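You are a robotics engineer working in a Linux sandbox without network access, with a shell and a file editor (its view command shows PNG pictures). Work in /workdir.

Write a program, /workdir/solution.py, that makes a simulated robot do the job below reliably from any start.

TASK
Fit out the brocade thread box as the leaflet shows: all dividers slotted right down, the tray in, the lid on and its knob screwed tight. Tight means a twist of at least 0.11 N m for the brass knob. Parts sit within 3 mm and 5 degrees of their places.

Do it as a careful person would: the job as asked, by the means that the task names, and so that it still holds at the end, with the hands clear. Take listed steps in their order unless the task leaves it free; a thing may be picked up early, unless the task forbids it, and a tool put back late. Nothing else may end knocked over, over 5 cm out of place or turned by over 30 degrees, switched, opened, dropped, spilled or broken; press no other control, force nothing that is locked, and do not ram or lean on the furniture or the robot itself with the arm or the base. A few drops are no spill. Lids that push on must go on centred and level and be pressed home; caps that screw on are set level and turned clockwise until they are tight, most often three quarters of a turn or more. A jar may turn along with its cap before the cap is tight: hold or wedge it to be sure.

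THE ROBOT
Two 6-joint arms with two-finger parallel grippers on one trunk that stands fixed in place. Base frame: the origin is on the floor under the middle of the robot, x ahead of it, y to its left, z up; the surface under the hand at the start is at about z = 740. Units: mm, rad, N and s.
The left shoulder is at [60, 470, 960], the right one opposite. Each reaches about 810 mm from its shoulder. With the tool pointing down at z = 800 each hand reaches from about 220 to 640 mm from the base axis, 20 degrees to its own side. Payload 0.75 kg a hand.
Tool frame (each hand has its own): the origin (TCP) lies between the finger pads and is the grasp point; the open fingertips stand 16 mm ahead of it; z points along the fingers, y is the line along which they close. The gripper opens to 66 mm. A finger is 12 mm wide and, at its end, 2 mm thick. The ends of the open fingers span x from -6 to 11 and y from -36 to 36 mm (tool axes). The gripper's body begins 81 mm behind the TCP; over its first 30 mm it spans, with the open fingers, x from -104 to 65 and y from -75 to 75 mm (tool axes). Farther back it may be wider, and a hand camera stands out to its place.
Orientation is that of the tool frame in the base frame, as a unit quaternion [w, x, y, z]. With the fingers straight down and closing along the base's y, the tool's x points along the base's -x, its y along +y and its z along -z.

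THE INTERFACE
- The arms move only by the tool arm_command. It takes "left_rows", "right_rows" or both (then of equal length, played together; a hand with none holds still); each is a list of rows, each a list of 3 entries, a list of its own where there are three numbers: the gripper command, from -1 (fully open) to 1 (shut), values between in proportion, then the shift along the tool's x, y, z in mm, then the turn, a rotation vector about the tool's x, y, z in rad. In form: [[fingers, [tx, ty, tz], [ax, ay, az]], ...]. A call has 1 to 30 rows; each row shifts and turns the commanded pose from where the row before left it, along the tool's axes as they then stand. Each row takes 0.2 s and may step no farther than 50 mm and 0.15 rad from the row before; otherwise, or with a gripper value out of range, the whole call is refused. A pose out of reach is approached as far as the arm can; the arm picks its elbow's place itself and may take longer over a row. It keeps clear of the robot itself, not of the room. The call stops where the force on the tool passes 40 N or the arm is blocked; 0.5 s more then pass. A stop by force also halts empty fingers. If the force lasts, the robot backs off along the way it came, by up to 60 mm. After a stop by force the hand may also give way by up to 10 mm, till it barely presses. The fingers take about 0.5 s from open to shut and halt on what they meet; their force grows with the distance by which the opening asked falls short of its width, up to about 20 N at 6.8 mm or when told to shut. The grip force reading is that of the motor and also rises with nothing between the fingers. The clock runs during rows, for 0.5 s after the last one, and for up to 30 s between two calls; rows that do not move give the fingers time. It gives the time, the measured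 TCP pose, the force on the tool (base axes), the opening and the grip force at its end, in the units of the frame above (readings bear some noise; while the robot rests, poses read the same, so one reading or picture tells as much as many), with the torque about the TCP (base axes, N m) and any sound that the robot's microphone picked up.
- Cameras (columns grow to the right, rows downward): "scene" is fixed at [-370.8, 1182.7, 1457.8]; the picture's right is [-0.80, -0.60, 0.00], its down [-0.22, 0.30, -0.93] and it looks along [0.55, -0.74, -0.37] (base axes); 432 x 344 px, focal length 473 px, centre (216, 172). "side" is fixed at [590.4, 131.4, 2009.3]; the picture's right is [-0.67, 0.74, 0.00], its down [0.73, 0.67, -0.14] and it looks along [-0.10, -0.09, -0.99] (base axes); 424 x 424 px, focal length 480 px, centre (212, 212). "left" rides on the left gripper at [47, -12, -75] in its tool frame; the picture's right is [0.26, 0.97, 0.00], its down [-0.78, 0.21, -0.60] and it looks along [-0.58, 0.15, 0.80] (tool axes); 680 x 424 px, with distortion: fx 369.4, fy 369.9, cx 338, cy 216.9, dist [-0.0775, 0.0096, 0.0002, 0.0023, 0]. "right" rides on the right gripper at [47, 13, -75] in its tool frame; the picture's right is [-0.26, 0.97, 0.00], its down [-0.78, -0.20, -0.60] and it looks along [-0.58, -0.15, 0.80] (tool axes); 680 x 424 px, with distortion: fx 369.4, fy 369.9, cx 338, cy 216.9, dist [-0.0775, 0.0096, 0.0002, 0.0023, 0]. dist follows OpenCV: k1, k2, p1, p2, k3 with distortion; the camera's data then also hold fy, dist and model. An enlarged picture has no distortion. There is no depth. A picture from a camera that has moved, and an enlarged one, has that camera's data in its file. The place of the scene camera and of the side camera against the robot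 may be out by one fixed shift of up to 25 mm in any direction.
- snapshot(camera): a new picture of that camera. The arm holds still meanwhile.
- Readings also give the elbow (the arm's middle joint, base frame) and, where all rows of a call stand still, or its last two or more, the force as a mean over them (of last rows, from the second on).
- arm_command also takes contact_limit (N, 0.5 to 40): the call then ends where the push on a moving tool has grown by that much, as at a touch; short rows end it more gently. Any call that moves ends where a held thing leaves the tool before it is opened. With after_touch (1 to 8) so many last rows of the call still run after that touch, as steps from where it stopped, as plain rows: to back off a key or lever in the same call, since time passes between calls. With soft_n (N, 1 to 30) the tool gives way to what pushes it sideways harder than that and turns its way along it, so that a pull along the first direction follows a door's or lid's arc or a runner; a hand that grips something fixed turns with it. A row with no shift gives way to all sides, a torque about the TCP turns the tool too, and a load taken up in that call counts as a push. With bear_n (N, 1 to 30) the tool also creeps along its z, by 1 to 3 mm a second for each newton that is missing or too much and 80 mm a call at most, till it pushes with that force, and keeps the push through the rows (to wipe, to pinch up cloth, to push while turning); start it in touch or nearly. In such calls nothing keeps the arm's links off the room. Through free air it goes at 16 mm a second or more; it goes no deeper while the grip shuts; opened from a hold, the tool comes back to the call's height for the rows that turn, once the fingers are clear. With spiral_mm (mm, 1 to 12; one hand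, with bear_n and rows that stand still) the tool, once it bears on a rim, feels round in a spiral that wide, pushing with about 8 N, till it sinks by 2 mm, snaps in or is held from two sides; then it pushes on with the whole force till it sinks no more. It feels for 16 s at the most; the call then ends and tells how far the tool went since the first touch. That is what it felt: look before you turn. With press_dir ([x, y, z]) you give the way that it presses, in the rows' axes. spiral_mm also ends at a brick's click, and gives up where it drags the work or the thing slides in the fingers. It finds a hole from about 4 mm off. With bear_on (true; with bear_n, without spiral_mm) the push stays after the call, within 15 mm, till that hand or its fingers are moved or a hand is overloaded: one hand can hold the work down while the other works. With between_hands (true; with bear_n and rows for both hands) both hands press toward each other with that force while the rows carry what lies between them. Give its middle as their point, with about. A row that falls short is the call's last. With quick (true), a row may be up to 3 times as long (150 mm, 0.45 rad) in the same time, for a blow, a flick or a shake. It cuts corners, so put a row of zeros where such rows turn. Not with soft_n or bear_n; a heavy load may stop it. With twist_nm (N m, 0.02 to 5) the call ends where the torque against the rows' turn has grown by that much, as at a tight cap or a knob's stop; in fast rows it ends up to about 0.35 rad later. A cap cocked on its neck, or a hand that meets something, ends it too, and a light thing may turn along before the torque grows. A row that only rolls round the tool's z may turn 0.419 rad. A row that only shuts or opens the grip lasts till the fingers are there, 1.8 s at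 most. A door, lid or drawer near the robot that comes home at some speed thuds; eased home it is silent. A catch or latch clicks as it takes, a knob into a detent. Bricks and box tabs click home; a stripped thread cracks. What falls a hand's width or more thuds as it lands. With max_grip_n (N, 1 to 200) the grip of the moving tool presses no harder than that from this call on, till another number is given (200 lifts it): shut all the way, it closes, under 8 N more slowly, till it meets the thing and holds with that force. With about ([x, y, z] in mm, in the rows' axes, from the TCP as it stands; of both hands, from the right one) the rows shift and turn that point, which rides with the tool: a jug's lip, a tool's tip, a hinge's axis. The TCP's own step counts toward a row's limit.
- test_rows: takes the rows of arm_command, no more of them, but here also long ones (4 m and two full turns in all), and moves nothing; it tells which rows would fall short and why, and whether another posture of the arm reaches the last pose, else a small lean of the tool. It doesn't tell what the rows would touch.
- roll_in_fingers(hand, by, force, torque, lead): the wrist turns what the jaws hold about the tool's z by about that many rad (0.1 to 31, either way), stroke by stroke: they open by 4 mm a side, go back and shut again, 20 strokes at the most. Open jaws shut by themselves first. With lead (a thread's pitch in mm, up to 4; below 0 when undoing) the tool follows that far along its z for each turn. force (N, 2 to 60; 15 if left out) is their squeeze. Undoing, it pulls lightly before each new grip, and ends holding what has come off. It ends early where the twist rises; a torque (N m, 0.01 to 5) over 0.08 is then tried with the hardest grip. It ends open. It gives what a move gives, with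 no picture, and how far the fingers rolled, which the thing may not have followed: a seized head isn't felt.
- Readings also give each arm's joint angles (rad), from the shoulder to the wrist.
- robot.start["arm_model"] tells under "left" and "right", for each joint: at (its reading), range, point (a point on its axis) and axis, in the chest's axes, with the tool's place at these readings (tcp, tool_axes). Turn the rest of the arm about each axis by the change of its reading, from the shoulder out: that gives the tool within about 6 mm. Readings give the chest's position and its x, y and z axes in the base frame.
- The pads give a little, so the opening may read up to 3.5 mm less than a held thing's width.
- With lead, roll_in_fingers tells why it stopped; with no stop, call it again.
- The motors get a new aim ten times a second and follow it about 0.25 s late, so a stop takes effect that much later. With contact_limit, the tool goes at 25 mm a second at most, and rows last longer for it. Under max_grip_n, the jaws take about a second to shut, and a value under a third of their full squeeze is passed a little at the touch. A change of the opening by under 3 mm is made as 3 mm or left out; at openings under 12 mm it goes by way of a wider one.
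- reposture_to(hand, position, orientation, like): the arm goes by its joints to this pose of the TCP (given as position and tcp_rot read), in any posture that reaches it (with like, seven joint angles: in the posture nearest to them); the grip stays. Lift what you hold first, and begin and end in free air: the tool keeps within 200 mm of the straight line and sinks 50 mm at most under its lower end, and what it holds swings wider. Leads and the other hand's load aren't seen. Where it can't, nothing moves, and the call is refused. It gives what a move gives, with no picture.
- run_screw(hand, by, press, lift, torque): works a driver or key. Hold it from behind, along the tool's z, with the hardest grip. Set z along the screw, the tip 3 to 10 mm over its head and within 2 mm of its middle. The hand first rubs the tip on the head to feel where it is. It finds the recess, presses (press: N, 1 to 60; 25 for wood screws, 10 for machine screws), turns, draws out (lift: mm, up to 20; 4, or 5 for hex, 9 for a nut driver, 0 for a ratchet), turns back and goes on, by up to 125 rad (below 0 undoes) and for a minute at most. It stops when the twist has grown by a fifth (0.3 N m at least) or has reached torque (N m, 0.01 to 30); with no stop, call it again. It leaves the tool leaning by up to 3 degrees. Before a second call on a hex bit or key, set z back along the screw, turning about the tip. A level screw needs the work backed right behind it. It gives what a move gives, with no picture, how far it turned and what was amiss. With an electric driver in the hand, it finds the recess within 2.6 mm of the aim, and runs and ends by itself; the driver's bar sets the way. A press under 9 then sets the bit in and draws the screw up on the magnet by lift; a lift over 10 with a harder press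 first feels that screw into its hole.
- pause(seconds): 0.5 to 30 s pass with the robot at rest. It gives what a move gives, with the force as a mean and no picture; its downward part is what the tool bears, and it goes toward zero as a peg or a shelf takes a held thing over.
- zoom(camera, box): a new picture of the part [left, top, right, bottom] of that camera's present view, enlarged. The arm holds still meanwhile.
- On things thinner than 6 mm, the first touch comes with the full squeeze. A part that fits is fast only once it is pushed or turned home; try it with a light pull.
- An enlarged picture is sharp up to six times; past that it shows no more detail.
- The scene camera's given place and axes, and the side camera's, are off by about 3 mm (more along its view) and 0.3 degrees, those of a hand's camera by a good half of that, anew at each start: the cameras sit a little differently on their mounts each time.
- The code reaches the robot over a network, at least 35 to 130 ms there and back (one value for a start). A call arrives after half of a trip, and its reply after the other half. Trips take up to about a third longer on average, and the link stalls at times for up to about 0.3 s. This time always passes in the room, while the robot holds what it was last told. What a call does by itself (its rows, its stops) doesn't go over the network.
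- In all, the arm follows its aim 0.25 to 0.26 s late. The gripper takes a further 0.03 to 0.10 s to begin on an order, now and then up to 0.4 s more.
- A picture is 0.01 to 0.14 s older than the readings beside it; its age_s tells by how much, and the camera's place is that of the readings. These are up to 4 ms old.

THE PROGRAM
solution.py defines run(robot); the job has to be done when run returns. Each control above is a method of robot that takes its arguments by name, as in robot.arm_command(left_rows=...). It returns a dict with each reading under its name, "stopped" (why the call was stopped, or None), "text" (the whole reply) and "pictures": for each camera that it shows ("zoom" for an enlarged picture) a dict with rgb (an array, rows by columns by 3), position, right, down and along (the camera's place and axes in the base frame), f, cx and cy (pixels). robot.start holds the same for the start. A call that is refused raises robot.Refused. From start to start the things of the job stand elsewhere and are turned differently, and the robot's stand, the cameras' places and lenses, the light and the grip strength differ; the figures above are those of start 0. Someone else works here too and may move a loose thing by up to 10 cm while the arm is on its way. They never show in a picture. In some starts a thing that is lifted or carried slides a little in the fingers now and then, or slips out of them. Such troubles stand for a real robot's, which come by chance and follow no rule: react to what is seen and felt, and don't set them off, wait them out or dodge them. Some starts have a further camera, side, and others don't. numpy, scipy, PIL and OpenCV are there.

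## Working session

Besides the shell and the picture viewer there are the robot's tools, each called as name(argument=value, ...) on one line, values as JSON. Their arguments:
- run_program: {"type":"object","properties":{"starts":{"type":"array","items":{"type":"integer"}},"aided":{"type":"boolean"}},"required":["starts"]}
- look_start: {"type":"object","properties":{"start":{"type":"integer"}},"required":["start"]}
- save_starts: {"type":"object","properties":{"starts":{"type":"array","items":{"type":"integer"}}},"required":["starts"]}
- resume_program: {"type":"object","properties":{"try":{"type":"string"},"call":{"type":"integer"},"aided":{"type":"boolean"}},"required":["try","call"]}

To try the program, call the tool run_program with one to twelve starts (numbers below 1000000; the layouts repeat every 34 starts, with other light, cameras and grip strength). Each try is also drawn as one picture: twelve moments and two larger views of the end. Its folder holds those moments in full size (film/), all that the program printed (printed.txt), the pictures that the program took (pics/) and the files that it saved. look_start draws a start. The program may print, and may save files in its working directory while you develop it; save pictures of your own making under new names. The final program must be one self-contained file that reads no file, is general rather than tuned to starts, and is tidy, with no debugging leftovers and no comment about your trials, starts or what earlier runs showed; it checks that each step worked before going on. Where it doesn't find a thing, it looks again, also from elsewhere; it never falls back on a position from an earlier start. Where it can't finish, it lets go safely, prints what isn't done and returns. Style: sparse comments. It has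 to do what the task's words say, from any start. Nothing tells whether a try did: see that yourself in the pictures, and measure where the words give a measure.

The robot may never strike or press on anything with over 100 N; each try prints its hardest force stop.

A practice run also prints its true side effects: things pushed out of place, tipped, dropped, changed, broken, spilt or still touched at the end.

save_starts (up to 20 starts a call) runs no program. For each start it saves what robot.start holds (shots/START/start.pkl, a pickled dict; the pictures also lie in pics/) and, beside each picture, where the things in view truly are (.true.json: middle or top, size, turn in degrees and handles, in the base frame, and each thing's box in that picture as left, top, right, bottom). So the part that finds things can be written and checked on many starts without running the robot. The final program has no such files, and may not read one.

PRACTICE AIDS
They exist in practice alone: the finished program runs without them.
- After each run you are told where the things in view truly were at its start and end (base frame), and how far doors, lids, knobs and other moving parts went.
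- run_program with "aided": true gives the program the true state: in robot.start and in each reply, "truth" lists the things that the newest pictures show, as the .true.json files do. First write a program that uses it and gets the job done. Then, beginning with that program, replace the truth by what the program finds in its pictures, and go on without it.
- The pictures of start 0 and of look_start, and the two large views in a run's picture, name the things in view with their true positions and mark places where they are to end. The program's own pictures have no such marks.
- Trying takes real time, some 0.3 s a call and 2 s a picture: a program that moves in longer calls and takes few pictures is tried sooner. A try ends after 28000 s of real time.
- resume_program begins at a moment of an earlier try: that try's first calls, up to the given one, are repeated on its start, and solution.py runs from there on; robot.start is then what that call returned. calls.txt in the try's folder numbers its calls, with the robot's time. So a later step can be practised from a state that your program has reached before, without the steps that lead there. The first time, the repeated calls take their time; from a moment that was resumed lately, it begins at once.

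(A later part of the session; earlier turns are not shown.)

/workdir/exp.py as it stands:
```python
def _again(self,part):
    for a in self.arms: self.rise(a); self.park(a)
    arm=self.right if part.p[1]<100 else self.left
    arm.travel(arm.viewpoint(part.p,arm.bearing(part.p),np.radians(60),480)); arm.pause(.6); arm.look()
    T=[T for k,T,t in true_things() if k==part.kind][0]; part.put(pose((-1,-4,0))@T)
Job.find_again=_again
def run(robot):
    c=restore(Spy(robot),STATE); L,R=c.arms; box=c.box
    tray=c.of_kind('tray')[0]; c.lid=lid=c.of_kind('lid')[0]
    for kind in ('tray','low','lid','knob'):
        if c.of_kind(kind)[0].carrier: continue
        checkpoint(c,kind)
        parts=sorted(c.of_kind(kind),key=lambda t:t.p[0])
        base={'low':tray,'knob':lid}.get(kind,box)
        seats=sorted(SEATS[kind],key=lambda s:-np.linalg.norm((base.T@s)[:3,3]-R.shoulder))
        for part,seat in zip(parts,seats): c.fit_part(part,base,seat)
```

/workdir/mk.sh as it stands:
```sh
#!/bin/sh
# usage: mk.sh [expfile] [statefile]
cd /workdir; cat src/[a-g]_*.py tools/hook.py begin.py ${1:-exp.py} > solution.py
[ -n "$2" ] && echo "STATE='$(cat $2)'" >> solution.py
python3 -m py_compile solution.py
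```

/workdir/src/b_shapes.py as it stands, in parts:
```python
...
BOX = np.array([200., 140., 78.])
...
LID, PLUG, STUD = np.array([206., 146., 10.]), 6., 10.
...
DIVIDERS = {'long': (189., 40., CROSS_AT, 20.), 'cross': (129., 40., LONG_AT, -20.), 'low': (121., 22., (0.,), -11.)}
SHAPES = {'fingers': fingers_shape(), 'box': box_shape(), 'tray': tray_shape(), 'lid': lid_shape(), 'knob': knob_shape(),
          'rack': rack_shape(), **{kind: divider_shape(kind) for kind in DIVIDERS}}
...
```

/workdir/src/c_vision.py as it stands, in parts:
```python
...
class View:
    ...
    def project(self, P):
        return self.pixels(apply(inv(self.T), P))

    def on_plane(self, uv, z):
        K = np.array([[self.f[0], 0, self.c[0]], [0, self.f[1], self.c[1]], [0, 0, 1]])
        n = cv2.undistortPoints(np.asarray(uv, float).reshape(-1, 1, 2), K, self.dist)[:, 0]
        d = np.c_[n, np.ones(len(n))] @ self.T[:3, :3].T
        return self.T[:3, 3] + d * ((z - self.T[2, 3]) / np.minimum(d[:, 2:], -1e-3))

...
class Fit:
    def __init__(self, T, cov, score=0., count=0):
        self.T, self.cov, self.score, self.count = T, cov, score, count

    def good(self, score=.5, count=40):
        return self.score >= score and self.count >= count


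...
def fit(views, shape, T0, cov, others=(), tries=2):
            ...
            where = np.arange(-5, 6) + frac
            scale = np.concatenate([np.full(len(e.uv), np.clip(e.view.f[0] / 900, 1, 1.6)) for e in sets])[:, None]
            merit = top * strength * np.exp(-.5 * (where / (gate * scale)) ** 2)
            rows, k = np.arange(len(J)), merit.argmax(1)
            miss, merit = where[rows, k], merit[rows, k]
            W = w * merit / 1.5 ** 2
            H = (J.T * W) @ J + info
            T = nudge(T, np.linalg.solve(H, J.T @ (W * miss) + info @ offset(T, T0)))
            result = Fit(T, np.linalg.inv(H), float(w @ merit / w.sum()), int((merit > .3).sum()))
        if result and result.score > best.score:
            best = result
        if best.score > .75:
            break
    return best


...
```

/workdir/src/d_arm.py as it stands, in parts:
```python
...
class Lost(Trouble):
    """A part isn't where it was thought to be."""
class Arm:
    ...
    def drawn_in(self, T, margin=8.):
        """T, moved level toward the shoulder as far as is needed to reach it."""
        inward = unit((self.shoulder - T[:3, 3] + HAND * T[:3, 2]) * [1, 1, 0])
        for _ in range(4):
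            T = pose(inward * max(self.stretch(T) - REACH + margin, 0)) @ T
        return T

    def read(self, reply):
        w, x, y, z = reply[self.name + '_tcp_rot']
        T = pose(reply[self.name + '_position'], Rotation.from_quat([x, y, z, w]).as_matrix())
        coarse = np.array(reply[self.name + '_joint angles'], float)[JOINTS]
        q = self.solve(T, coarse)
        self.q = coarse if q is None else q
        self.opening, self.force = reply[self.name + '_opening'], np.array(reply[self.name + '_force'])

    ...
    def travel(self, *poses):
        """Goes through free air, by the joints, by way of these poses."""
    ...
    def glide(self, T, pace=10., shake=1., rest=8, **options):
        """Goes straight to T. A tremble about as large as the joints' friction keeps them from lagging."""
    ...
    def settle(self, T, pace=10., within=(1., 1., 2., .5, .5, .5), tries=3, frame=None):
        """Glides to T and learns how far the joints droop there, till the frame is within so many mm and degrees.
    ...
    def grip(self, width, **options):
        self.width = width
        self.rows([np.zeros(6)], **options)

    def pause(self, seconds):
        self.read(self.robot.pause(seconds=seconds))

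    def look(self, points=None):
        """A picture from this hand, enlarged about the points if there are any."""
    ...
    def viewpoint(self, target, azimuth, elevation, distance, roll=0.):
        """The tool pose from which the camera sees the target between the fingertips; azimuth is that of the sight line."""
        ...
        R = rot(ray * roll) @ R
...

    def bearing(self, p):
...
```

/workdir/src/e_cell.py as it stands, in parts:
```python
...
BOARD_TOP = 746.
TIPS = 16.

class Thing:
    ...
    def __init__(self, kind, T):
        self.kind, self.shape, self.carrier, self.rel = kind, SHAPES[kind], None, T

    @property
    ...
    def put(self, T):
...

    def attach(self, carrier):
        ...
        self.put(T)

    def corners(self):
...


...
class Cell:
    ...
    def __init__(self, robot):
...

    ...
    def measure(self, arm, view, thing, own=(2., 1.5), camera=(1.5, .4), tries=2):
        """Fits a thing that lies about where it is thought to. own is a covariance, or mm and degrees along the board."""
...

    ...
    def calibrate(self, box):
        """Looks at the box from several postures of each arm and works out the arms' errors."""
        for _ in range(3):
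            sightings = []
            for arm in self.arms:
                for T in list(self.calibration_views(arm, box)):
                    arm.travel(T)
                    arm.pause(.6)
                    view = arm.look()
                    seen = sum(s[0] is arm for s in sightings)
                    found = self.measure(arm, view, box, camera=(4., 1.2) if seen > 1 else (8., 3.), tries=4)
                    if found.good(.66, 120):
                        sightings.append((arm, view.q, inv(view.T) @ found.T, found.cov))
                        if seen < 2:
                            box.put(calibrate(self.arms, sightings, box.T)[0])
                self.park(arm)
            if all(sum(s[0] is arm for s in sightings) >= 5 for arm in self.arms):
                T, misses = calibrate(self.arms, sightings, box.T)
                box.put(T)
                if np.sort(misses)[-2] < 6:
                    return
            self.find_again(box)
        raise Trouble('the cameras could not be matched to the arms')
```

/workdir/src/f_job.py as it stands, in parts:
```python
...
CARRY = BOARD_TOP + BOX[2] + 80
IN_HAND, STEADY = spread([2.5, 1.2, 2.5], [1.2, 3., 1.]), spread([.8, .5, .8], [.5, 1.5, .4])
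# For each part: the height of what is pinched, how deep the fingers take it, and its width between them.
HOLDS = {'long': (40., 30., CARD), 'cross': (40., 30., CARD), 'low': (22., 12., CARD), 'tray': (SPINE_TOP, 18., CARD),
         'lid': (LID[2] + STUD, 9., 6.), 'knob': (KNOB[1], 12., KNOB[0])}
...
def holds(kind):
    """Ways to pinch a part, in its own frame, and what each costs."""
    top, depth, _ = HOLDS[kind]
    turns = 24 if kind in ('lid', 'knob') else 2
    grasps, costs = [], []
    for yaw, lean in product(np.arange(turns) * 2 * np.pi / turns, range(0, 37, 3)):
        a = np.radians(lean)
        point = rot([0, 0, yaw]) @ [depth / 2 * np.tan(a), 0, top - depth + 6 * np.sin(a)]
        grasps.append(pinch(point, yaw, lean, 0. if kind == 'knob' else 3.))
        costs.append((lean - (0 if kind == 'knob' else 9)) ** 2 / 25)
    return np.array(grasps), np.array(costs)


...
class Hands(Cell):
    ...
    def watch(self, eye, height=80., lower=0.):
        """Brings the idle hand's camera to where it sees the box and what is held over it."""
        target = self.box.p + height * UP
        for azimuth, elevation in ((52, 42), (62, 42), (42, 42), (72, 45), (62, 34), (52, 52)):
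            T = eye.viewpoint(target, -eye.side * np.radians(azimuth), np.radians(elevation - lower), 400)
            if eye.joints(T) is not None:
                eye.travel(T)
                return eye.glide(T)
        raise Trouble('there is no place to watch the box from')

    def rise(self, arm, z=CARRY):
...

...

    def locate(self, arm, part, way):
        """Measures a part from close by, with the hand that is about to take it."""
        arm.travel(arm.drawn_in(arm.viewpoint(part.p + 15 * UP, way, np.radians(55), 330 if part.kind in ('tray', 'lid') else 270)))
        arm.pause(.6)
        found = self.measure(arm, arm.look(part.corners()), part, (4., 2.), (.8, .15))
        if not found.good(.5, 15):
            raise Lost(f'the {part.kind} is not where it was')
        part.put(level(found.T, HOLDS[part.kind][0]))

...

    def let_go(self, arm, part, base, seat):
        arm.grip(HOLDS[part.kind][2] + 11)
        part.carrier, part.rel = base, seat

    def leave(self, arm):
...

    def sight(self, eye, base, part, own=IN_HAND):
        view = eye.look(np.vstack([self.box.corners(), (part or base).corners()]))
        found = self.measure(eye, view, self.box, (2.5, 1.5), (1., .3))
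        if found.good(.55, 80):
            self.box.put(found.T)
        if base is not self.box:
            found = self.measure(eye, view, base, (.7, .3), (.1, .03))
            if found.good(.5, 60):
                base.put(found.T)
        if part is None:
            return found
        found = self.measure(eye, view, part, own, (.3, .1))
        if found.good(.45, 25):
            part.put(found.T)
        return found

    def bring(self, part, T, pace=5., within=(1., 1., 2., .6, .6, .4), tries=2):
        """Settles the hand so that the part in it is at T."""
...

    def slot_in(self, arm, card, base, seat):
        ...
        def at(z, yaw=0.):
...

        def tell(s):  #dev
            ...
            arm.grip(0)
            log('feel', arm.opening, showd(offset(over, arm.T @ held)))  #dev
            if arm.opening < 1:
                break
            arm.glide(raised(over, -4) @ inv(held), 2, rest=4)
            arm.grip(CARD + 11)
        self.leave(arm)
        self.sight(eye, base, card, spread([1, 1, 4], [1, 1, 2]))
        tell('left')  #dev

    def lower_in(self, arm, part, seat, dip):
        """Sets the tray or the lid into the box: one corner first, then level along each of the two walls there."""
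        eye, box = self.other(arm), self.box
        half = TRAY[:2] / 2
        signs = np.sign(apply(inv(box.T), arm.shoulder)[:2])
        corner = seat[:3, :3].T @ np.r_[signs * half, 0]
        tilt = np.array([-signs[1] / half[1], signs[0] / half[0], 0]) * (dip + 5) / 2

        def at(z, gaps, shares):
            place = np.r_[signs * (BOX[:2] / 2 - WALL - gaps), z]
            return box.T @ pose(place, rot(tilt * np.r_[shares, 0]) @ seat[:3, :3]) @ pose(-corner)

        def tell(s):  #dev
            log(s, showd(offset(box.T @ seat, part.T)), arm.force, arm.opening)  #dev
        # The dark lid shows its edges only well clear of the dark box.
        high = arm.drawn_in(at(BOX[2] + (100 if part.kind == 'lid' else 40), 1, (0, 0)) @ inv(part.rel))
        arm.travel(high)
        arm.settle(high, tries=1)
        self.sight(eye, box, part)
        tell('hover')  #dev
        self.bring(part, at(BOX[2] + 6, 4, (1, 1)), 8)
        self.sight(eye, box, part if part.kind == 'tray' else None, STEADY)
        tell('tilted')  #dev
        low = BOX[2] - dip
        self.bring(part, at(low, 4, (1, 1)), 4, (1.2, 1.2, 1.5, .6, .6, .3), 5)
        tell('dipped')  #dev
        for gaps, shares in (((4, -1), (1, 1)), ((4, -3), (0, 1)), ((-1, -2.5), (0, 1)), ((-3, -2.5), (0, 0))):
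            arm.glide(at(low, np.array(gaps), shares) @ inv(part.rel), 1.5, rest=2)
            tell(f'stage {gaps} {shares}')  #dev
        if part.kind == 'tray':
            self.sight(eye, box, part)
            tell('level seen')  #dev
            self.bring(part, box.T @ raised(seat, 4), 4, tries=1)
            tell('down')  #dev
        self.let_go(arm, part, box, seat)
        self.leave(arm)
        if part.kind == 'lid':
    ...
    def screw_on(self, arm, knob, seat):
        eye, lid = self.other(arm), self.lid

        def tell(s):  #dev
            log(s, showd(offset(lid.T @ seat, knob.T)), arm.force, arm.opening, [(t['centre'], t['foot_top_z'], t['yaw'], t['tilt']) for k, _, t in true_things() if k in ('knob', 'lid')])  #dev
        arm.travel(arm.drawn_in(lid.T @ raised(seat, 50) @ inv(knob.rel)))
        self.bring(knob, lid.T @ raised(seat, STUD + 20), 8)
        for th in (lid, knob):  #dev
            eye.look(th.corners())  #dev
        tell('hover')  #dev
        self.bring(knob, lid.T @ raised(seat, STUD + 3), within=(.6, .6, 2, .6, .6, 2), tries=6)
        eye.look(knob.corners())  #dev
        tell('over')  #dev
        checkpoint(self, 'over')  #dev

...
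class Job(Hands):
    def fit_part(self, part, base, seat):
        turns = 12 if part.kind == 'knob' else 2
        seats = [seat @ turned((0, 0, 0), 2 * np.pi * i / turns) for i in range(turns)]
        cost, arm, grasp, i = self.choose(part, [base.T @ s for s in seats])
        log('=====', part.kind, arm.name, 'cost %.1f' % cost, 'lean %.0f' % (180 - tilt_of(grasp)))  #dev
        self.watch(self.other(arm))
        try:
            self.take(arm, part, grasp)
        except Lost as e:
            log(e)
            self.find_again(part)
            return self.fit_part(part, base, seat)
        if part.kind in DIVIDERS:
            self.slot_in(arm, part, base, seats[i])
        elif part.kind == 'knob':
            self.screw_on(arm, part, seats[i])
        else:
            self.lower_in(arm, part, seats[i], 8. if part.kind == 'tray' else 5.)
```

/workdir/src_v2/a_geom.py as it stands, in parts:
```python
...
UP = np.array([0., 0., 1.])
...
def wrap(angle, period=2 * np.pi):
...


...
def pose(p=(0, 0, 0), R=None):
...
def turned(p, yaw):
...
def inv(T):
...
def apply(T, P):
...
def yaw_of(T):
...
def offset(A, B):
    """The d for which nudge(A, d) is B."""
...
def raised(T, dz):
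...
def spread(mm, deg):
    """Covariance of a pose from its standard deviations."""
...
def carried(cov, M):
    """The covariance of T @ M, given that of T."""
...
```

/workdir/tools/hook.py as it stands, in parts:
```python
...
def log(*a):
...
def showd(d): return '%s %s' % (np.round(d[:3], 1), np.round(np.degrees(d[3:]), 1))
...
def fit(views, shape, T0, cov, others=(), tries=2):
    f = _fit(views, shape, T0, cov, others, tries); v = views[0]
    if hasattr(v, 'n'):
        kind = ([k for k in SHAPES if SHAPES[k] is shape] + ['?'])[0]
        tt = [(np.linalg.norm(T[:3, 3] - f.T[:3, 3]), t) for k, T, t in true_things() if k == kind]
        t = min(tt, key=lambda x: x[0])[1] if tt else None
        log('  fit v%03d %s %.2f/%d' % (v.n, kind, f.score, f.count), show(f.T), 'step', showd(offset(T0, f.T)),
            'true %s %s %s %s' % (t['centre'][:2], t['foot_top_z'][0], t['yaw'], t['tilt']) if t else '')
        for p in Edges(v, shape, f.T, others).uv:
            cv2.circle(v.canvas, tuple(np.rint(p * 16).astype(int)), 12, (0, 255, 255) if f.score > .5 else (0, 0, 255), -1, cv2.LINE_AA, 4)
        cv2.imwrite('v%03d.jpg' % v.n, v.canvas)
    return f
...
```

```bash
cd /workdir && python3 - <<'E'
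s=open('src/f_job.py').read()
a=s.index("    def locate("); b=s.index("    def let_go(")
s=s[:a]+'''    def check(self, arm, part, own):
        """Measures a part from where the hand is."""
        arm.pause(.6)
        view = arm.look(part.corners())
        found = self.measure(arm, view, part, own if part.resting else spread(own[0], 2 * own[1]), (.8, .15))
        if not found.good(.45, 12):
            raise Lost(f'the {part.kind} is not where it was')
        if part.resting:
            top = apply(found.T, HOLDS[part.kind][0] * UP)
            z = self.floor + (LID_REST if part.kind == 'lid' else 0)
            found.T = turned(view.on_plane(view.project(top), z + HOLDS[part.kind][0])[0] * [1, 1, 0] + z * UP, yaw_of(found.T))
        part.put(found.T)

    def take(self, arm, part, grasp):
        _, depth, width = HOLDS[part.kind]
        way = yaw_of(part.T @ grasp) + np.pi
        if part.kind in DIVIDERS:
            way += np.sign(wrap(arm.bearing(part.p) - way)) * np.radians(50)
        elif part.kind != 'tray':
            way = arm.bearing(part.p)
        arm.travel(arm.drawn_in(arm.viewpoint(part.p + 15 * UP, way, np.radians(55), 330 if part.kind in ('tray', 'lid') else 270)))
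        self.check(arm, part, (4., 2.))
        arm.travel(arm.drawn_in(raised(part.T @ grasp, depth + 40)))
        self.check(arm, part, (2., .7) if part.kind == 'lid' else (.7, .3))
        T = part.T @ grasp
        arm.grip(width + 14)
        if not (arm.settle(raised(T, depth + 5)) and arm.settle(T, 6, (1.5, 1.5, 1.5, 1, 1, 1), 4)):
            raise Lost(f'something is in the way over the {part.kind}')
        log('at grasp', showd(offset(T, arm.T)))  #dev
        found = self.measure(arm, arm.look(), part, (1., .5), (1., .3))
        if found.shown > 25 and found.score < .3:
            raise Lost(f'the {part.kind} has moved')
        arm.grip(0)
        log('shut', arm.opening, showd(offset(T, arm.T)), arm.force)  #dev
        if not self.holds(arm, part):
            raise Lost(f'the fingers missed the {part.kind}')
        # The fingers draw the part to the middle between them.
        part.attach(arm)
        part.rel = pose((0, inv(grasp)[1, 3] - part.rel[1, 3], 0)) @ part.rel if part.kind == 'knob' else pose((0, -apply(part.rel, (0, 0, HOLDS[part.kind][0] - depth / 2))[1], 0)) @ part.rel
        part.resting = False
        arm.glide(raised(T, 20), 4, rest=4)
        log('lift', arm.opening, showd(offset(raised(T, 20), arm.T)), arm.force)  #dev
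        self.rise(arm)

    def holds(self, arm, part):
        return -2 < arm.opening - HOLDS[part.kind][2] < 2

'''+s[b:]
s=s.replace("pose((0, inv(grasp)[1, 3] - part.rel[1, 3], 0)) @ part.rel if part.kind == 'knob' else ","")
s=s.replace("IN_HAND, STEADY = spread([2.5, 1.2, 2.5], [1.2, 3., 1.]), spread([.8, .5, .8], [.5, 1.5, .4])","IN_HAND, STEADY = spread([2., 1., 2.], [1., 3., 1.]), spread([.8, .5, .8], [.5, 1.5, .4])")
s=s.replace("""        found = self.measure(eye, view, part, own, (.3, .1))
""","""        if part.carrier in self.arms:
            own = carried(own, pose((0, 0, -10)) @ part.rel)
        found = self.measure(eye, view, part, own, (.3, .1))
""")
s=s.replace("""        found = self.measure(eye, view, self.box, (2.5, 1.5), (1., .3))
        if found.good(.55, 80):
            self.box.put(found.T)
""","""        found = self.measure(eye, view, self.box, (2.5, 1.5), (.3, .08) if self.watched else (1., .3))
        if found.good(.55, 40):
            self.box.put(found.T)
            self.watched = True
""")
s=s.replace("""                eye.travel(T)
                return eye.glide(T)
""","""                eye.travel(T)
                self.watched = False
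                return eye.glide(T)
""")
s=s.replace("for yaw, lean in product(np.arange(turns) * 2 * np.pi / turns, range(0, 37, 3)):","for yaw, lean in product(np.arange(turns) * 2 * np.pi / turns, [0] if kind == 'knob' else range(0, 37, 3)):")
s=s.replace("(dip + 5) / 2","(dip + 6) / 2").replace("at(BOX[2] + 6, 4, (1, 1))","at(BOX[2] + 6, 5, (1, 1))").replace("at(low, 4, (1, 1))","at(low, 5, (1, 1))")
s=s.replace("(((4, -1), (1, 1)), ((4, -3), (0, 1)),","(((5, -1), (1, 1)), ((5, -3), (0, 1)),")
s=s.replace("            arm.glide(at(low, np.array(gaps), shares) @ inv(part.rel), 1.5, rest=2)\n","            self.bring(part, at(low, np.array(gaps), shares), 1.5, (1.5, 1.5, 2, 1, 1, 1))\n")
s=s.replace("8. if part.kind == 'tray' else 5.","9. if part.kind == 'tray' else 6.")
s=s.replace("""                tell('left')  #dev
                part.rel = seat
""","""                tell('left')  #dev
                log('corners', apply(part.rel, part.shape.corners[1::2])[:, 2] - BOX[2] - 4)  #dev
                part.rel = seat
""")
s=s.replace("""            log(e)
            self.find_again(part)
""","""            log(e)
            arm.grip(HOLDS[part.kind][2] + 14)
            self.leave(arm)
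            self.find_again(part)
""")
s=s.replace("""        self.bring(knob, lid.T @ raised(seat, STUD + 3), within""","""        self.bring(knob, lid.T @ raised(seat, STUD + 4), within""")
open('src/f_job.py','w').write(s)

s=open('src/e_cell.py').read()
s=s.replace("self.kind, self.shape, self.carrier, self.rel = kind, SHAPES[kind], None, T","self.kind, self.shape, self.carrier, self.rel = kind, SHAPES[kind], None, T\n        self.resting = True")
s=s.replace("TIPS = 16.","LID_REST, TIPS = 12., 16.")
s=s.replace("""                box.put(T)
                if np.sort""","""                box.put(T)
                self.floor = T[2, 3]
                if np.sort""")
open('src/e_cell.py','w').write(s)
s=open('src/c_vision.py').read()
s=s.replace("""    def __init__(self, T, cov, score=0., count=0):
        self.T, self.cov, self.score, self.count = T, cov, score, count""","""    def __init__(self, T, cov, score=0., count=0, shown=0):
        self.T, self.cov, self.score, self.count, self.shown = T, cov, score, count, shown""")
s=s.replace("int((merit > .3).sum()))","int((merit > .3).sum()), len(merit))")
open('src/c_vision.py','w').write(s)
s=open('tools/hook.py').read()
s=s.replace("'  fit v%03d %s %.2f/%d' % (v.n, kind, f.score, f.count)","'  fit v%03d %s %.2f/%d/%d' % (v.n, kind, f.score, f.count, f.shown)")
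open('tools/hook.py','w').write(s)
s=open('exp.py').read()
s=s.replace("box=c.box\n","box=c.box; c.floor=745.3\n")
open('exp.py','w').write(s)
E
./mk.sh exp.py runs/022_start28/state0250.b64
```

```text
(no output)
```

resume_program(try="022_start28", call=250, aided=true)

```text
start 28: the program ran to its end; ended at 965 s after 224 calls; force stops 0; side effects: tbox knob is still touched; picture: runs/025_start28/film.png
truly, at the start (base frame, mm): low divider middle [315.0, 350.0, 757.0], turned -90.0 degrees; cross divider middle [355.0, 350.0, 766.0], turned -90.0 degrees; low divider middle [395.0, 350.0, 757.0], turned -90.0 degrees; cross divider middle [435.0, 350.0, 766.0], turned -90.0 degrees; long divider middle [475.0, 350.0, 766.0], turned -90.0 degrees; low divider middle [515.0, 350.0, 757.0], turned -90.0 degrees; cross divider middle [555.0, 350.0, 766.0], turned -90.0 degrees; long divider middle [595.0, 350.0, 766.0], turned -90.0 degrees; lift-out tray middle [365.0, -170.0, 759.0], turned -87.0 degrees; brocade lid middle [545.0, -170.0, 768.0], turned -92.0 degrees; brass knob middle [286.0, 6.0, 755.0], turned -95.0 degrees; brocade thread box middle [475.0, 90.0, 785.0], turned -90.0 degrees; cartonnage board middle [455.0, 90.0, 749.0], turned -90.0 degrees
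truly, at the end (base frame, mm): low divider middle [433.0, 32.0, 804.0], turned 1.0 degrees; long divider middle [455.0, 31.0, 770.0], turned -89.0 degrees; low divider middle [434.0, -15.0, 805.0], turned 1.0 degrees; long divider middle [412.0, 31.0, 770.0], turned -89.0 degrees; lift-out tray middle [434.0, 32.0, 803.0], turned -89.0 degrees; brocade lid middle [431.0, 31.0, 831.0], turned -88.0 degrees; brass knob middle [434.0, 31.0, 852.0], turned -90.0 degrees; brocade thread box middle [434.0, 31.0, 785.0], turned -89.0 degrees; cartonnage board middle [456.0, 90.0, 749.0], turned -90.0 degrees; thread box leaflet middle [769.0, 12.0, 873.0], turned -91.0 degrees
```

```bash
cd /workdir; cat tools/lg.sh; sh tools/lg.sh 025 | cut -c1-220 | tail -120; ls runs/025_start28 | head -80
```

```text
#!/bin/sh
# usage: lg.sh run [pattern-start] [pattern-end]
sed -n "/${2:-=====}/,/${3:-ZZZZ}/p" /workdir/runs/$1*/log.txt | grep -v 'TEXT arm_command stopped' | sed 's/  */ /g; s/\[ /[/g; s/^ [0-9.]* //; s/ yaw / /; s/ tilt / t/; s/\] 7\([0-9]*\)\.0 /] 7\1 /; s/\.0,/,/; s/\.0\]/]/' | cut -c1-170
c349 settle 0 [0.7 -1.9 1.5] [-0.5 -0.3 -0.1] [0.1 -0.3 -1.1]
c350 settle 1 [1.3 -0.8 1.4] [-0.2 -0.3 0.1] [1.6 -0.5 0.7]
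c351 settle 2 [0. -0.8 -0.8] [-0.1 0.3 -0.3] [1.4 -0.4 0.4]
c352 settle 0 [-0.5 0.1 1.1] [-0. 0. -0.1] [1.2 -0.1 1. ]
c352 at grasp [-0.2 -0.5 -1.1] [0. -0. 0.1]
c353 fit v061 low 0.66/19/22 [402. 344.4 745.5] -91.3 t0.0 step [0. 0.5 0.2] [-0. -0. -0.1] true [397, 350] 746 -90.0 0
c354 shut 2.7 [-0.1 -0.5 -1.1] [-0.1 -0. 0.2] [0.2 0. -0.4]
c355 lift 2.7 [0.7 0.4 -0.5] [-0.2 -0.1 -0.2] [0.6 0.3 0.2]
c358 settle 0 [0.8 2.1 -4.1] [0.7 -0.2 0.4] [0.8 -0.3 -0.8]
c359 settle 1 [0.3 0.8 -1.1] [-0.1 0. 0.1] [-1.2 1.1 -0.7]
c360 fit v062 box 0.95/250/250 [433.4 26.2 745. ] -90.2 t0.1 step [0.2 -0.5 0. ] [-0.1 -0. -0. ] true [435, 32] 746 -89.0 0
c360 fit v062 tray 0.45/123/248 [433.3 26.9 789.3] -90.2 t0.0 step [0. -0.1 -0. ] [0. -0. 0.] true [434, 32] 790 -89.0 0
c360 fit v062 low 0.77/66/73 [434. 28.4 833.9] 0.5 t0.8 step [-0.1 0.4 0.1] [0.2 0.7 0.5] true [434, 33] 836.0 1.0 0
c360 hover [0.6 1.4 41.6] [0.1 0.7 0.7] [-1.2 1.1 -0.7] 2.7
c361 settle 0 [0.5 0.2 -0.6] [-0. 0.1 -0.1] [1.5 -1.5 -0.2]
c362 settle 0 [0.2 0.6 -0.2] [0.1 -0.1 -0.1] [1. -0.7 -0.4]
c362 in [0.2 0.6 13.3] [0.1 -0.1 -0.1] [1. -0.7 -0.4] 2.7
c364 settle 0 [0.6 0.7 -0.8] [0.1 0.1 0.2] [-1.7 3.2 -0.4]
c365 settle 1 [0.6 -0.9 1.2] [-0.2 -0.4 -0.1] [2.8 -3.3 -0.1]
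c366 settle 2 [0.6 -0.7 0.5] [0. -0.1 -0.2] [1.5 -2.5 -1.4]
c367 settle 3 [-1. 0.4 -0.9] [0. 0.2 -0.2] [-1.5 2.9 -0.6]
c368 feel 0.0 [-1. 0.3 -0.7] [0. 0.2 -0.2]
c371 fit v063 box 0.91/269/282 [433.3 26.2 745. ] -90.1 t0.1 step [0. -0.1 0. ] [-0. 0. 0.] true [435, 32] 746 -89.0 0
c371 fit v063 tray 0.55/192/316 [433.2 27. 789.3] -90.2 t0.0 step [-0. -0.1 0. ] [0.1 -0. 0. ] true [434, 33] 790 -89.0 0
c371 fit v063 low 0.95/92/93 [432.8 27.5 792.5] 0.1 t0.4 step [-0.4 0.5 0.2] [0.3 0.1 0.2] true [434, 33] 793 1.0 0
c371 left [-0.4 0.5 0.2] [0.3 0.1 0.2] [0.5 -0.3 -2.3] 66.1
c371 ===== low left cost 22.8 lean 24
c376 fit v064 low 0.79/108/116 [521.6 341.9 745.6] -91.1 t0.1 step [1.6 2.1 0.1] [0.1 -0. -0.1] true [517, 350] 746 -90.0 0
c379 fit v065 low 0.75/59/64 [521.6 341.4 745.6] -91.2 t0.0 step [0.4 -0.1 0.3] [-0. -0. -0.1] true [517, 350] 746 -90.0 0
c381 settle 0 [1.2 -3.4 2.9] [-0.7 -0.2 0. ] [-2.4 1. 0.3]
c382 settle 1 [-1.4 -0.9 -1.4] [-0.3 0.2 -0.3] [-2.1 -0.7 0.1]
c383 settle 2 [-0. 1.7 -1.2] [0. -0. 0.1] [-1.2 0.8 -0.4]
c384 settle 0 [-0.3 -1. -1.2] [-0.1 0.1 -0.2] [1.1 -0.5 -0.5]
c384 at grasp [-0.4 -0.3 1.5] [0.2 -0.1 0.1]
c385 fit v066 low 0.75/21/22 [522.2 341. 745.4] -91.3 t0.0 step [0.1 0.5 0.1] [0. -0. -0.1] true [517, 350] 746 -90.0 0
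c386 shut 2.3 [0. 0.1 1.5] [0.1 -0.1 -0.1] [0.6 -1. 0.6]
c387 lift 2.3 [0.4 -1.1 -0.2] [-0.2 0.1 -0.3] [-1.8 0.7 -0.4]
c390 settle 0 [3.6 1.5 0.7] [0.2 -0.8 0.6] [-0.1 0. -0.6]
c391 settle 1 [0.8 0.2 -0.9] [-0.1 -0.2 -0.2] [1.1 0.1 -0.8]
c392 fit v067 box 0.96/214/214 [433.5 26.1 744.7] -90.2 t0.2 step [0.1 0.2 -0.3] [0.1 -0.1 -0. ] true [435, 32] 746 -89.0 0
c392 fit v067 tray 0.38/54/132 [433.3 27.3 789.2] -90.2 t0.1 step [-0.3 -0. 0.1] [0. 0. -0.] true [434, 33] 790 -89.0 0
c392 fit v067 low 0.00/0/0 [433.8 -19.8 834.2] -0.4 t0.2 step [0. 0. 0.] [0. 0. 0.] true [435, -15] 835.0 1.0 1
c392 hover [0.7 0.2 42. ] [-0. -0.1 -0.2] [1.1 0.1 -0.8] 2.3
c393 settle 0 [1. -0.5 -0.1] [-0.1 -0.1 -0.1] [1.7 -4.2 1.2]
c394 settle 1 [-0.1 1.8 0.1] [0.1 -0.1 0.2] [1.7 -2.5 0.4]
c395 settle 0 [-0.5 0.3 1.7] [-0.1 -0.2 -0.2] [-1.4 3.1 -0.8]
c395 in [-0.5 0.3 15.2] [-0.1 -0.2 -0.2] [-1.4 3.1 -0.8] 2.3
c397 settle 0 [-0.5 -0. 0.7] [0. -0.1 -0.2] [-2.1 1.4 -0.6]
c398 feel 0.0 [-0.1 0.1 1. ] [0. -0.1 -0.2]
c401 fit v068 box 0.92/229/239 [433.3 26. 744.7] -90.2 t0.2 step [0.1 -0.2 -0.1] [-0. -0. -0.1] true [435, 32] 746 -89.0 0
c401 fit v068 tray 0.44/87/177 [432.8 27.4 789.1] -90.3 t0.1 step [-0.6 -0.3 0.1] [-0. 0. -0.] true [434, 33] 790 -89.0 0
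c401 fit v068 low 0.91/94/95 [432.4 -18.8 792.3] -0.1 t2.2 step [-0.5 1.3 0.2] [2.3 0.2 0.2] true [434, -14] 793 1.0 3
c401 left [-0.5 1.3 0.2] [2.3 0.2 0.2] [4.7 -7.5 -0.4] 66.1
c401 CHECKPOINT 401 lid
c401 ===== lid right cost 6.7 lean 18
c406 fit v069 lid 0.66/88/122 [539.1 -181.3 760.2] -91.8 t0.4 step [4.4 -0.6 2.8] [0.3 0.1 1.3] true [546, -172] 758 -91.0 0
c409 fit v070 lid 0.77/55/64 [541.2 -179.5 757.9] -91.7 t0.0 step [-0.7 0.4 0.6] [0. 0. 0.1] true [546, -172] 758 -91.0 0
c411 settle 0 [-1.2 1.5 -0.4] [0.5 0.2 -0. ] [0.3 1.1 0.2]
c412 settle 1 [-1.6 -0.4 -1.6] [-0. 0.2 0.1] [-1.1 -0.5 -0.4]
c413 settle 2 [0.9 0.5 -0.8] [-0.2 -0.1 -0.2] [0. -0.2 -0.2]
c414 settle 0 [0.5 1. 1. ] [0.3 -0.1 0. ] [-0.4 -0.4 -0.2]
c414 at grasp [-1.3 0.4 -0.6] [-0.1 -0.3 0. ]
c415 fit v071 lid 0.00/0/0 [541.5 -179.3 757.3] -91.7 t0.0 step [0. 0. 0.] [0. 0. 0.] true [546, -172] 758 -91.0 0
c416 shut 4.9 [-0.9 0.2 -0.8] [-0.1 -0.1 -0.1] [-1.5 -1.2 0.5]
c417 lift 4.9 [3.2 0.7 2.1] [-0.1 0.5 0.4] [-1.2 -1.2 -2.5]
c420 settle 0 [3.3 -1.3 0.3] [-0.4 -0.4 -0.7] [-0.6 -0.7 -3.6]
c421 fit v072 box 0.89/245/252 [433.5 27.2 744.3] -90.3 t0.1 step [-1.2 0.2 -0.4] [0.1 0.3 -0.1] true [435, 32] 746 -89.0 0
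c421 fit v072 lid 0.80/73/96 [436.5 24.2 923.2] -90.8 t0.3 step [0.2 0. 0.2] [-0.1 0.6 0.1] true [438, 29] 922.0 -90.0 1
c421 hover [2.7 3. 106.9] [0.3 -0.1 -0.5] [-0.6 -0.7 -3.6] 4.9
c422 settle 0 [2.1 -2.1 -0.5] [0.1 -0.3 0.2] [0.3 0.9 -1.9]
c423 settle 1 [0.5 -0.3 0.4] [-0.1 0.2 -0.1] [1. -0.2 -2.2]
c424 fit v073 box 0.85/190/193 [433.3 27.4 744.4] -90.4 t0.2 step [-0.2 -0.2 0.1] [0.1 0. -0.1] true [435, 32] 746 -89.0 0
c424 tilted [-2.9 3.4 24.2] [5.3 3.8 -0. ] [1. -0.2 -2.2] 4.9
c425 settle 0 [-1.1 0.3 1.7] [0. 0.1 0.1] [-0.6 -0.2 -2.6]
c426 settle 1 [-0. 0. -1.2] [-0.2 0.1 -0.3] [3. 3.2 -2.5]
c427 settle 2 [-0.1 0.7 -0.1] [0.1 -0.1 0. ] [-1.1 -0.7 -2.6]
c427 dipped [-3.7 4.2 11.9] [5.5 3.6 0. ] [-1.1 -0.7 -2.6] 4.9
c428 settle 0 [2.7 2.1 -3.4] [-0.1 -0.2 -0. ] [3.4 2.6 -3. ]
c429 settle 1 [-1.7 -2.1 -1.1] [0.2 0.2 -0.1] [2.7 3. -3.1]
c429 stage (5, -1) (1, 1) [-5.4 -4.6 10.8] [5.5 3.9 -0.1] [2.7 3. -3.1] 4.9
c430 settle 0 [-0.9 0.5 2. ] [0. 0.4 -0.1] [0.2 0.2 -2.9]
c431 settle 1 [0.9 -0.9 0.3] [-0. -0.2 0.2] [0.5 -0.5 -0.9]
c431 stage (5, -3) (0, 1) [-2.9 -4.9 6.3] [-0. 3.5 0.2] [0.5 -0.5 -0.9] 4.9
c432 settle 0 [-1.6 -2.4 0.1] [-0. -0.1 0.3] [-0.8 0.4 -2.6]
c433 settle 1 [-1.8 0.5 2.4] [0.1 0.2 -0. ] [0.2 -0.4 -1.4]
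c433 stage (-1, -2.5) (0, 1) [0.6 -3. 8.5] [0.1 3.8 -0. ] [0.2 -0.4 -1.4] 4.9
c434 settle 0 [-0.9 0.3 4.4] [0.2 0.3 -0.4] [-1. -1.8 -1.1]
c435 settle 1 [-1.4 0.6 4.3] [0.4 0.5 0.2] [0.9 0.5 1.3]
c435 stage (-3, -2.5) (0, 0) [2.6 -2.9 4.3] [0.4 0.5 0.2] [0.9 0.5 1.3] 4.9
c442 fit v074 box 0.95/60/61 [432.8 27.3 743.8] -90.4 t0.2 step [0.1 -0.6 -0.6] [-0.1 0. -0.1] true [434, 31] 746 -89.0 0
c442 fit v074 lid 0.56/54/122 [432.8 26.6 818.8] -90.6 t3.4 step [0.4 -0.1 3. ] [-3.2 -1. -0.1] true [430, 30] 818.0 -87.0 3
c442 left [0.4 -0.1 3. ] [-3.2 -1. -0.1] [2.5 -0.1 0.6] 65.4
c442 corners [5.24 -3. 8.96 0.72]
c445 fit v075 box 0.95/61/61 [433.3 25.5 744.8] -90.1 t0.1 step [1.8 0.5 1. ] [0.1 -0. 0.4] true [434, 31] 746 -89.0 0
c445 fit v075 lid 0.54/54/127 [431.1 26.8 820.7] -89.1 t2.8 step [-1.5 -2.2 3.8] [-2.8 -0.9 1. ] true [430, 30] 818.0 -87.0 3
c445 left [-1.5 -2.2 3.8] [-2.8 -0.9 1. ] [0.9 0.3 -0.7] 65.4
c445 corners [5.81 -1.21 8.8 1.78]
c445 CHECKPOINT 445 knob
c445 ===== knob left cost 16.1 lean 0
c450 fit v076 knob 0.66/30/34 [285. 6.9 747.4] -95.7 t0.1 step [-3.1 0.5 2. ] [0.1 -0.1 0.3] true [287, 6] 746 -95.0 0
c453 fit v077 knob 0.67/28/34 [285.6 6. 747.4] -95.7 t0.0 step [-0.4 -0.1 2.1] [-0. -0. 0.] true [287, 6] 746 -95.0 0
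c455 settle 0 [1.6 -0.9 1.6] [-0.1 -0.3 0.1] [1.4 -1.9 -0.6]
c456 settle 1 [-0.2 1.2 -1.6] [0.3 0.1 -0.1] [-1.4 1.8 -0.5]
c457 settle 2 [-0.6 -0.1 -1.3] [0.1 0.1 -0. ] [-0.4 1.3 -0.7]
c458 settle 0 [0.3 -0.2 1.7] [-0. -0.1 0.1] [1. -1.2 -0.3]
c459 settle 1 [0.7 -1.2 1.2] [-0.2 -0.3 -0.2] [1.4 -1.6 -1.1]
c459 at grasp [-1.4 0.2 -1.2] [-0.2 -0.2 0.2]
c460 fit v078 knob 0.00/0/0 [286. 5.4 745.3] -95.7 t0.0 step [0. 0. 0.] [0. 0. 0.] true [287, 6] 746 -95.0 0
c461 shut 25.1 [-1.6 0.3 -1.2] [-0.1 -0.3 0. ] [2.1 -2.8 2.2]
c462 lift 25.1 [1. 0.5 1.5] [0.1 0.1 0.1] [0.5 -0.9 -1.2]
c465 settle 0 [1. 0.4 1.1] [-0.4 -0.2 -0.2] [-4.4 6.3 -1.7]
c467 hover [1. 0.4 31.1] [-0.4 -0.2 -0.2] [-4.4 6.3 -1.7] 25.1 [([430, 30.0, 832], [818.0, 845.0], -87.0, 3), ([435.0, 30.0, 868.0], [858.0, 877.0], -90.0, 0)]
c468 settle 0 [0.2 -1.4 -0.1] [-0. -0.1 -0.4] [2.4 -3.3 0.1]
c469 settle 1 [1.1 0.2 1.2] [-0. -0.1 -0.1] [1. -0.4 0.8]
c470 settle 2 [0.8 0. -0.3] [0. -0.1 0.3] [2.4 -4.3 0.6]
c471 settle 3 [0.1 -0.6 -1.2] [0. -0.1 -0.2] [5.1 -5.3 4.3]
c472 settle 4 [-0.8 0.4 -1.1] [-0. 0.1 0. ] [2.4 -3. 3.9]
c473 settle 5 [-0.1 -0.3 -0.1] [-0.1 0. -0. ] [1.4 -2.8 -0.2]
c474 over [-0.1 -0.3 13.9] [-0.1 0. -0. ] [1.4 -2.8 -0.2] 25.1 [([431, 31.0, 831], [818.0, 845.0], -88.0, 3), ([434.0, 31.0, 852.0], [842.0, 862.0], -90.0, 3)]
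c474 CHECKPOINT 474 over
calls.txt
film
film.png
joints.pkl
log.txt
pics
printed.txt
solution.py
state0250.b64
state0309.b64
state0401.b64
state0445.b64
state0474.b64
v043.jpg
v043.pkl
v044.jpg
v044.pkl
v045.jpg
v045.pkl
v046.jpg
v046.pkl
v047.jpg
v047.pkl
v048.jpg
v048.pkl
v049.jpg
v049.pkl
v050.jpg
v050.pkl
v051.jpg
v051.pkl
v052.jpg
v052.pkl
v053.jpg
v053.pkl
v054.jpg
v054.pkl
v055.jpg
v055.pkl
v056.jpg
v056.pkl
v057.jpg
v057.pkl
v058.jpg
v058.pkl
v059.jpg
v059.pkl
v060.jpg
v060.pkl
v061.jpg
v061.pkl
v062.jpg
v062.pkl
v063.jpg
v063.pkl
v064.jpg
v064.pkl
v065.jpg
v065.pkl
v066.jpg
v066.pkl
v067.jpg
v067.pkl
v068.jpg
v068.pkl
v069.jpg
v069.pkl
v070.jpg
v070.pkl
v071.jpg
v071.pkl
v072.jpg
v072.pkl
v073.jpg
v073.pkl
v074.jpg
v074.pkl
v075.jpg
v075.pkl
v076.jpg
```

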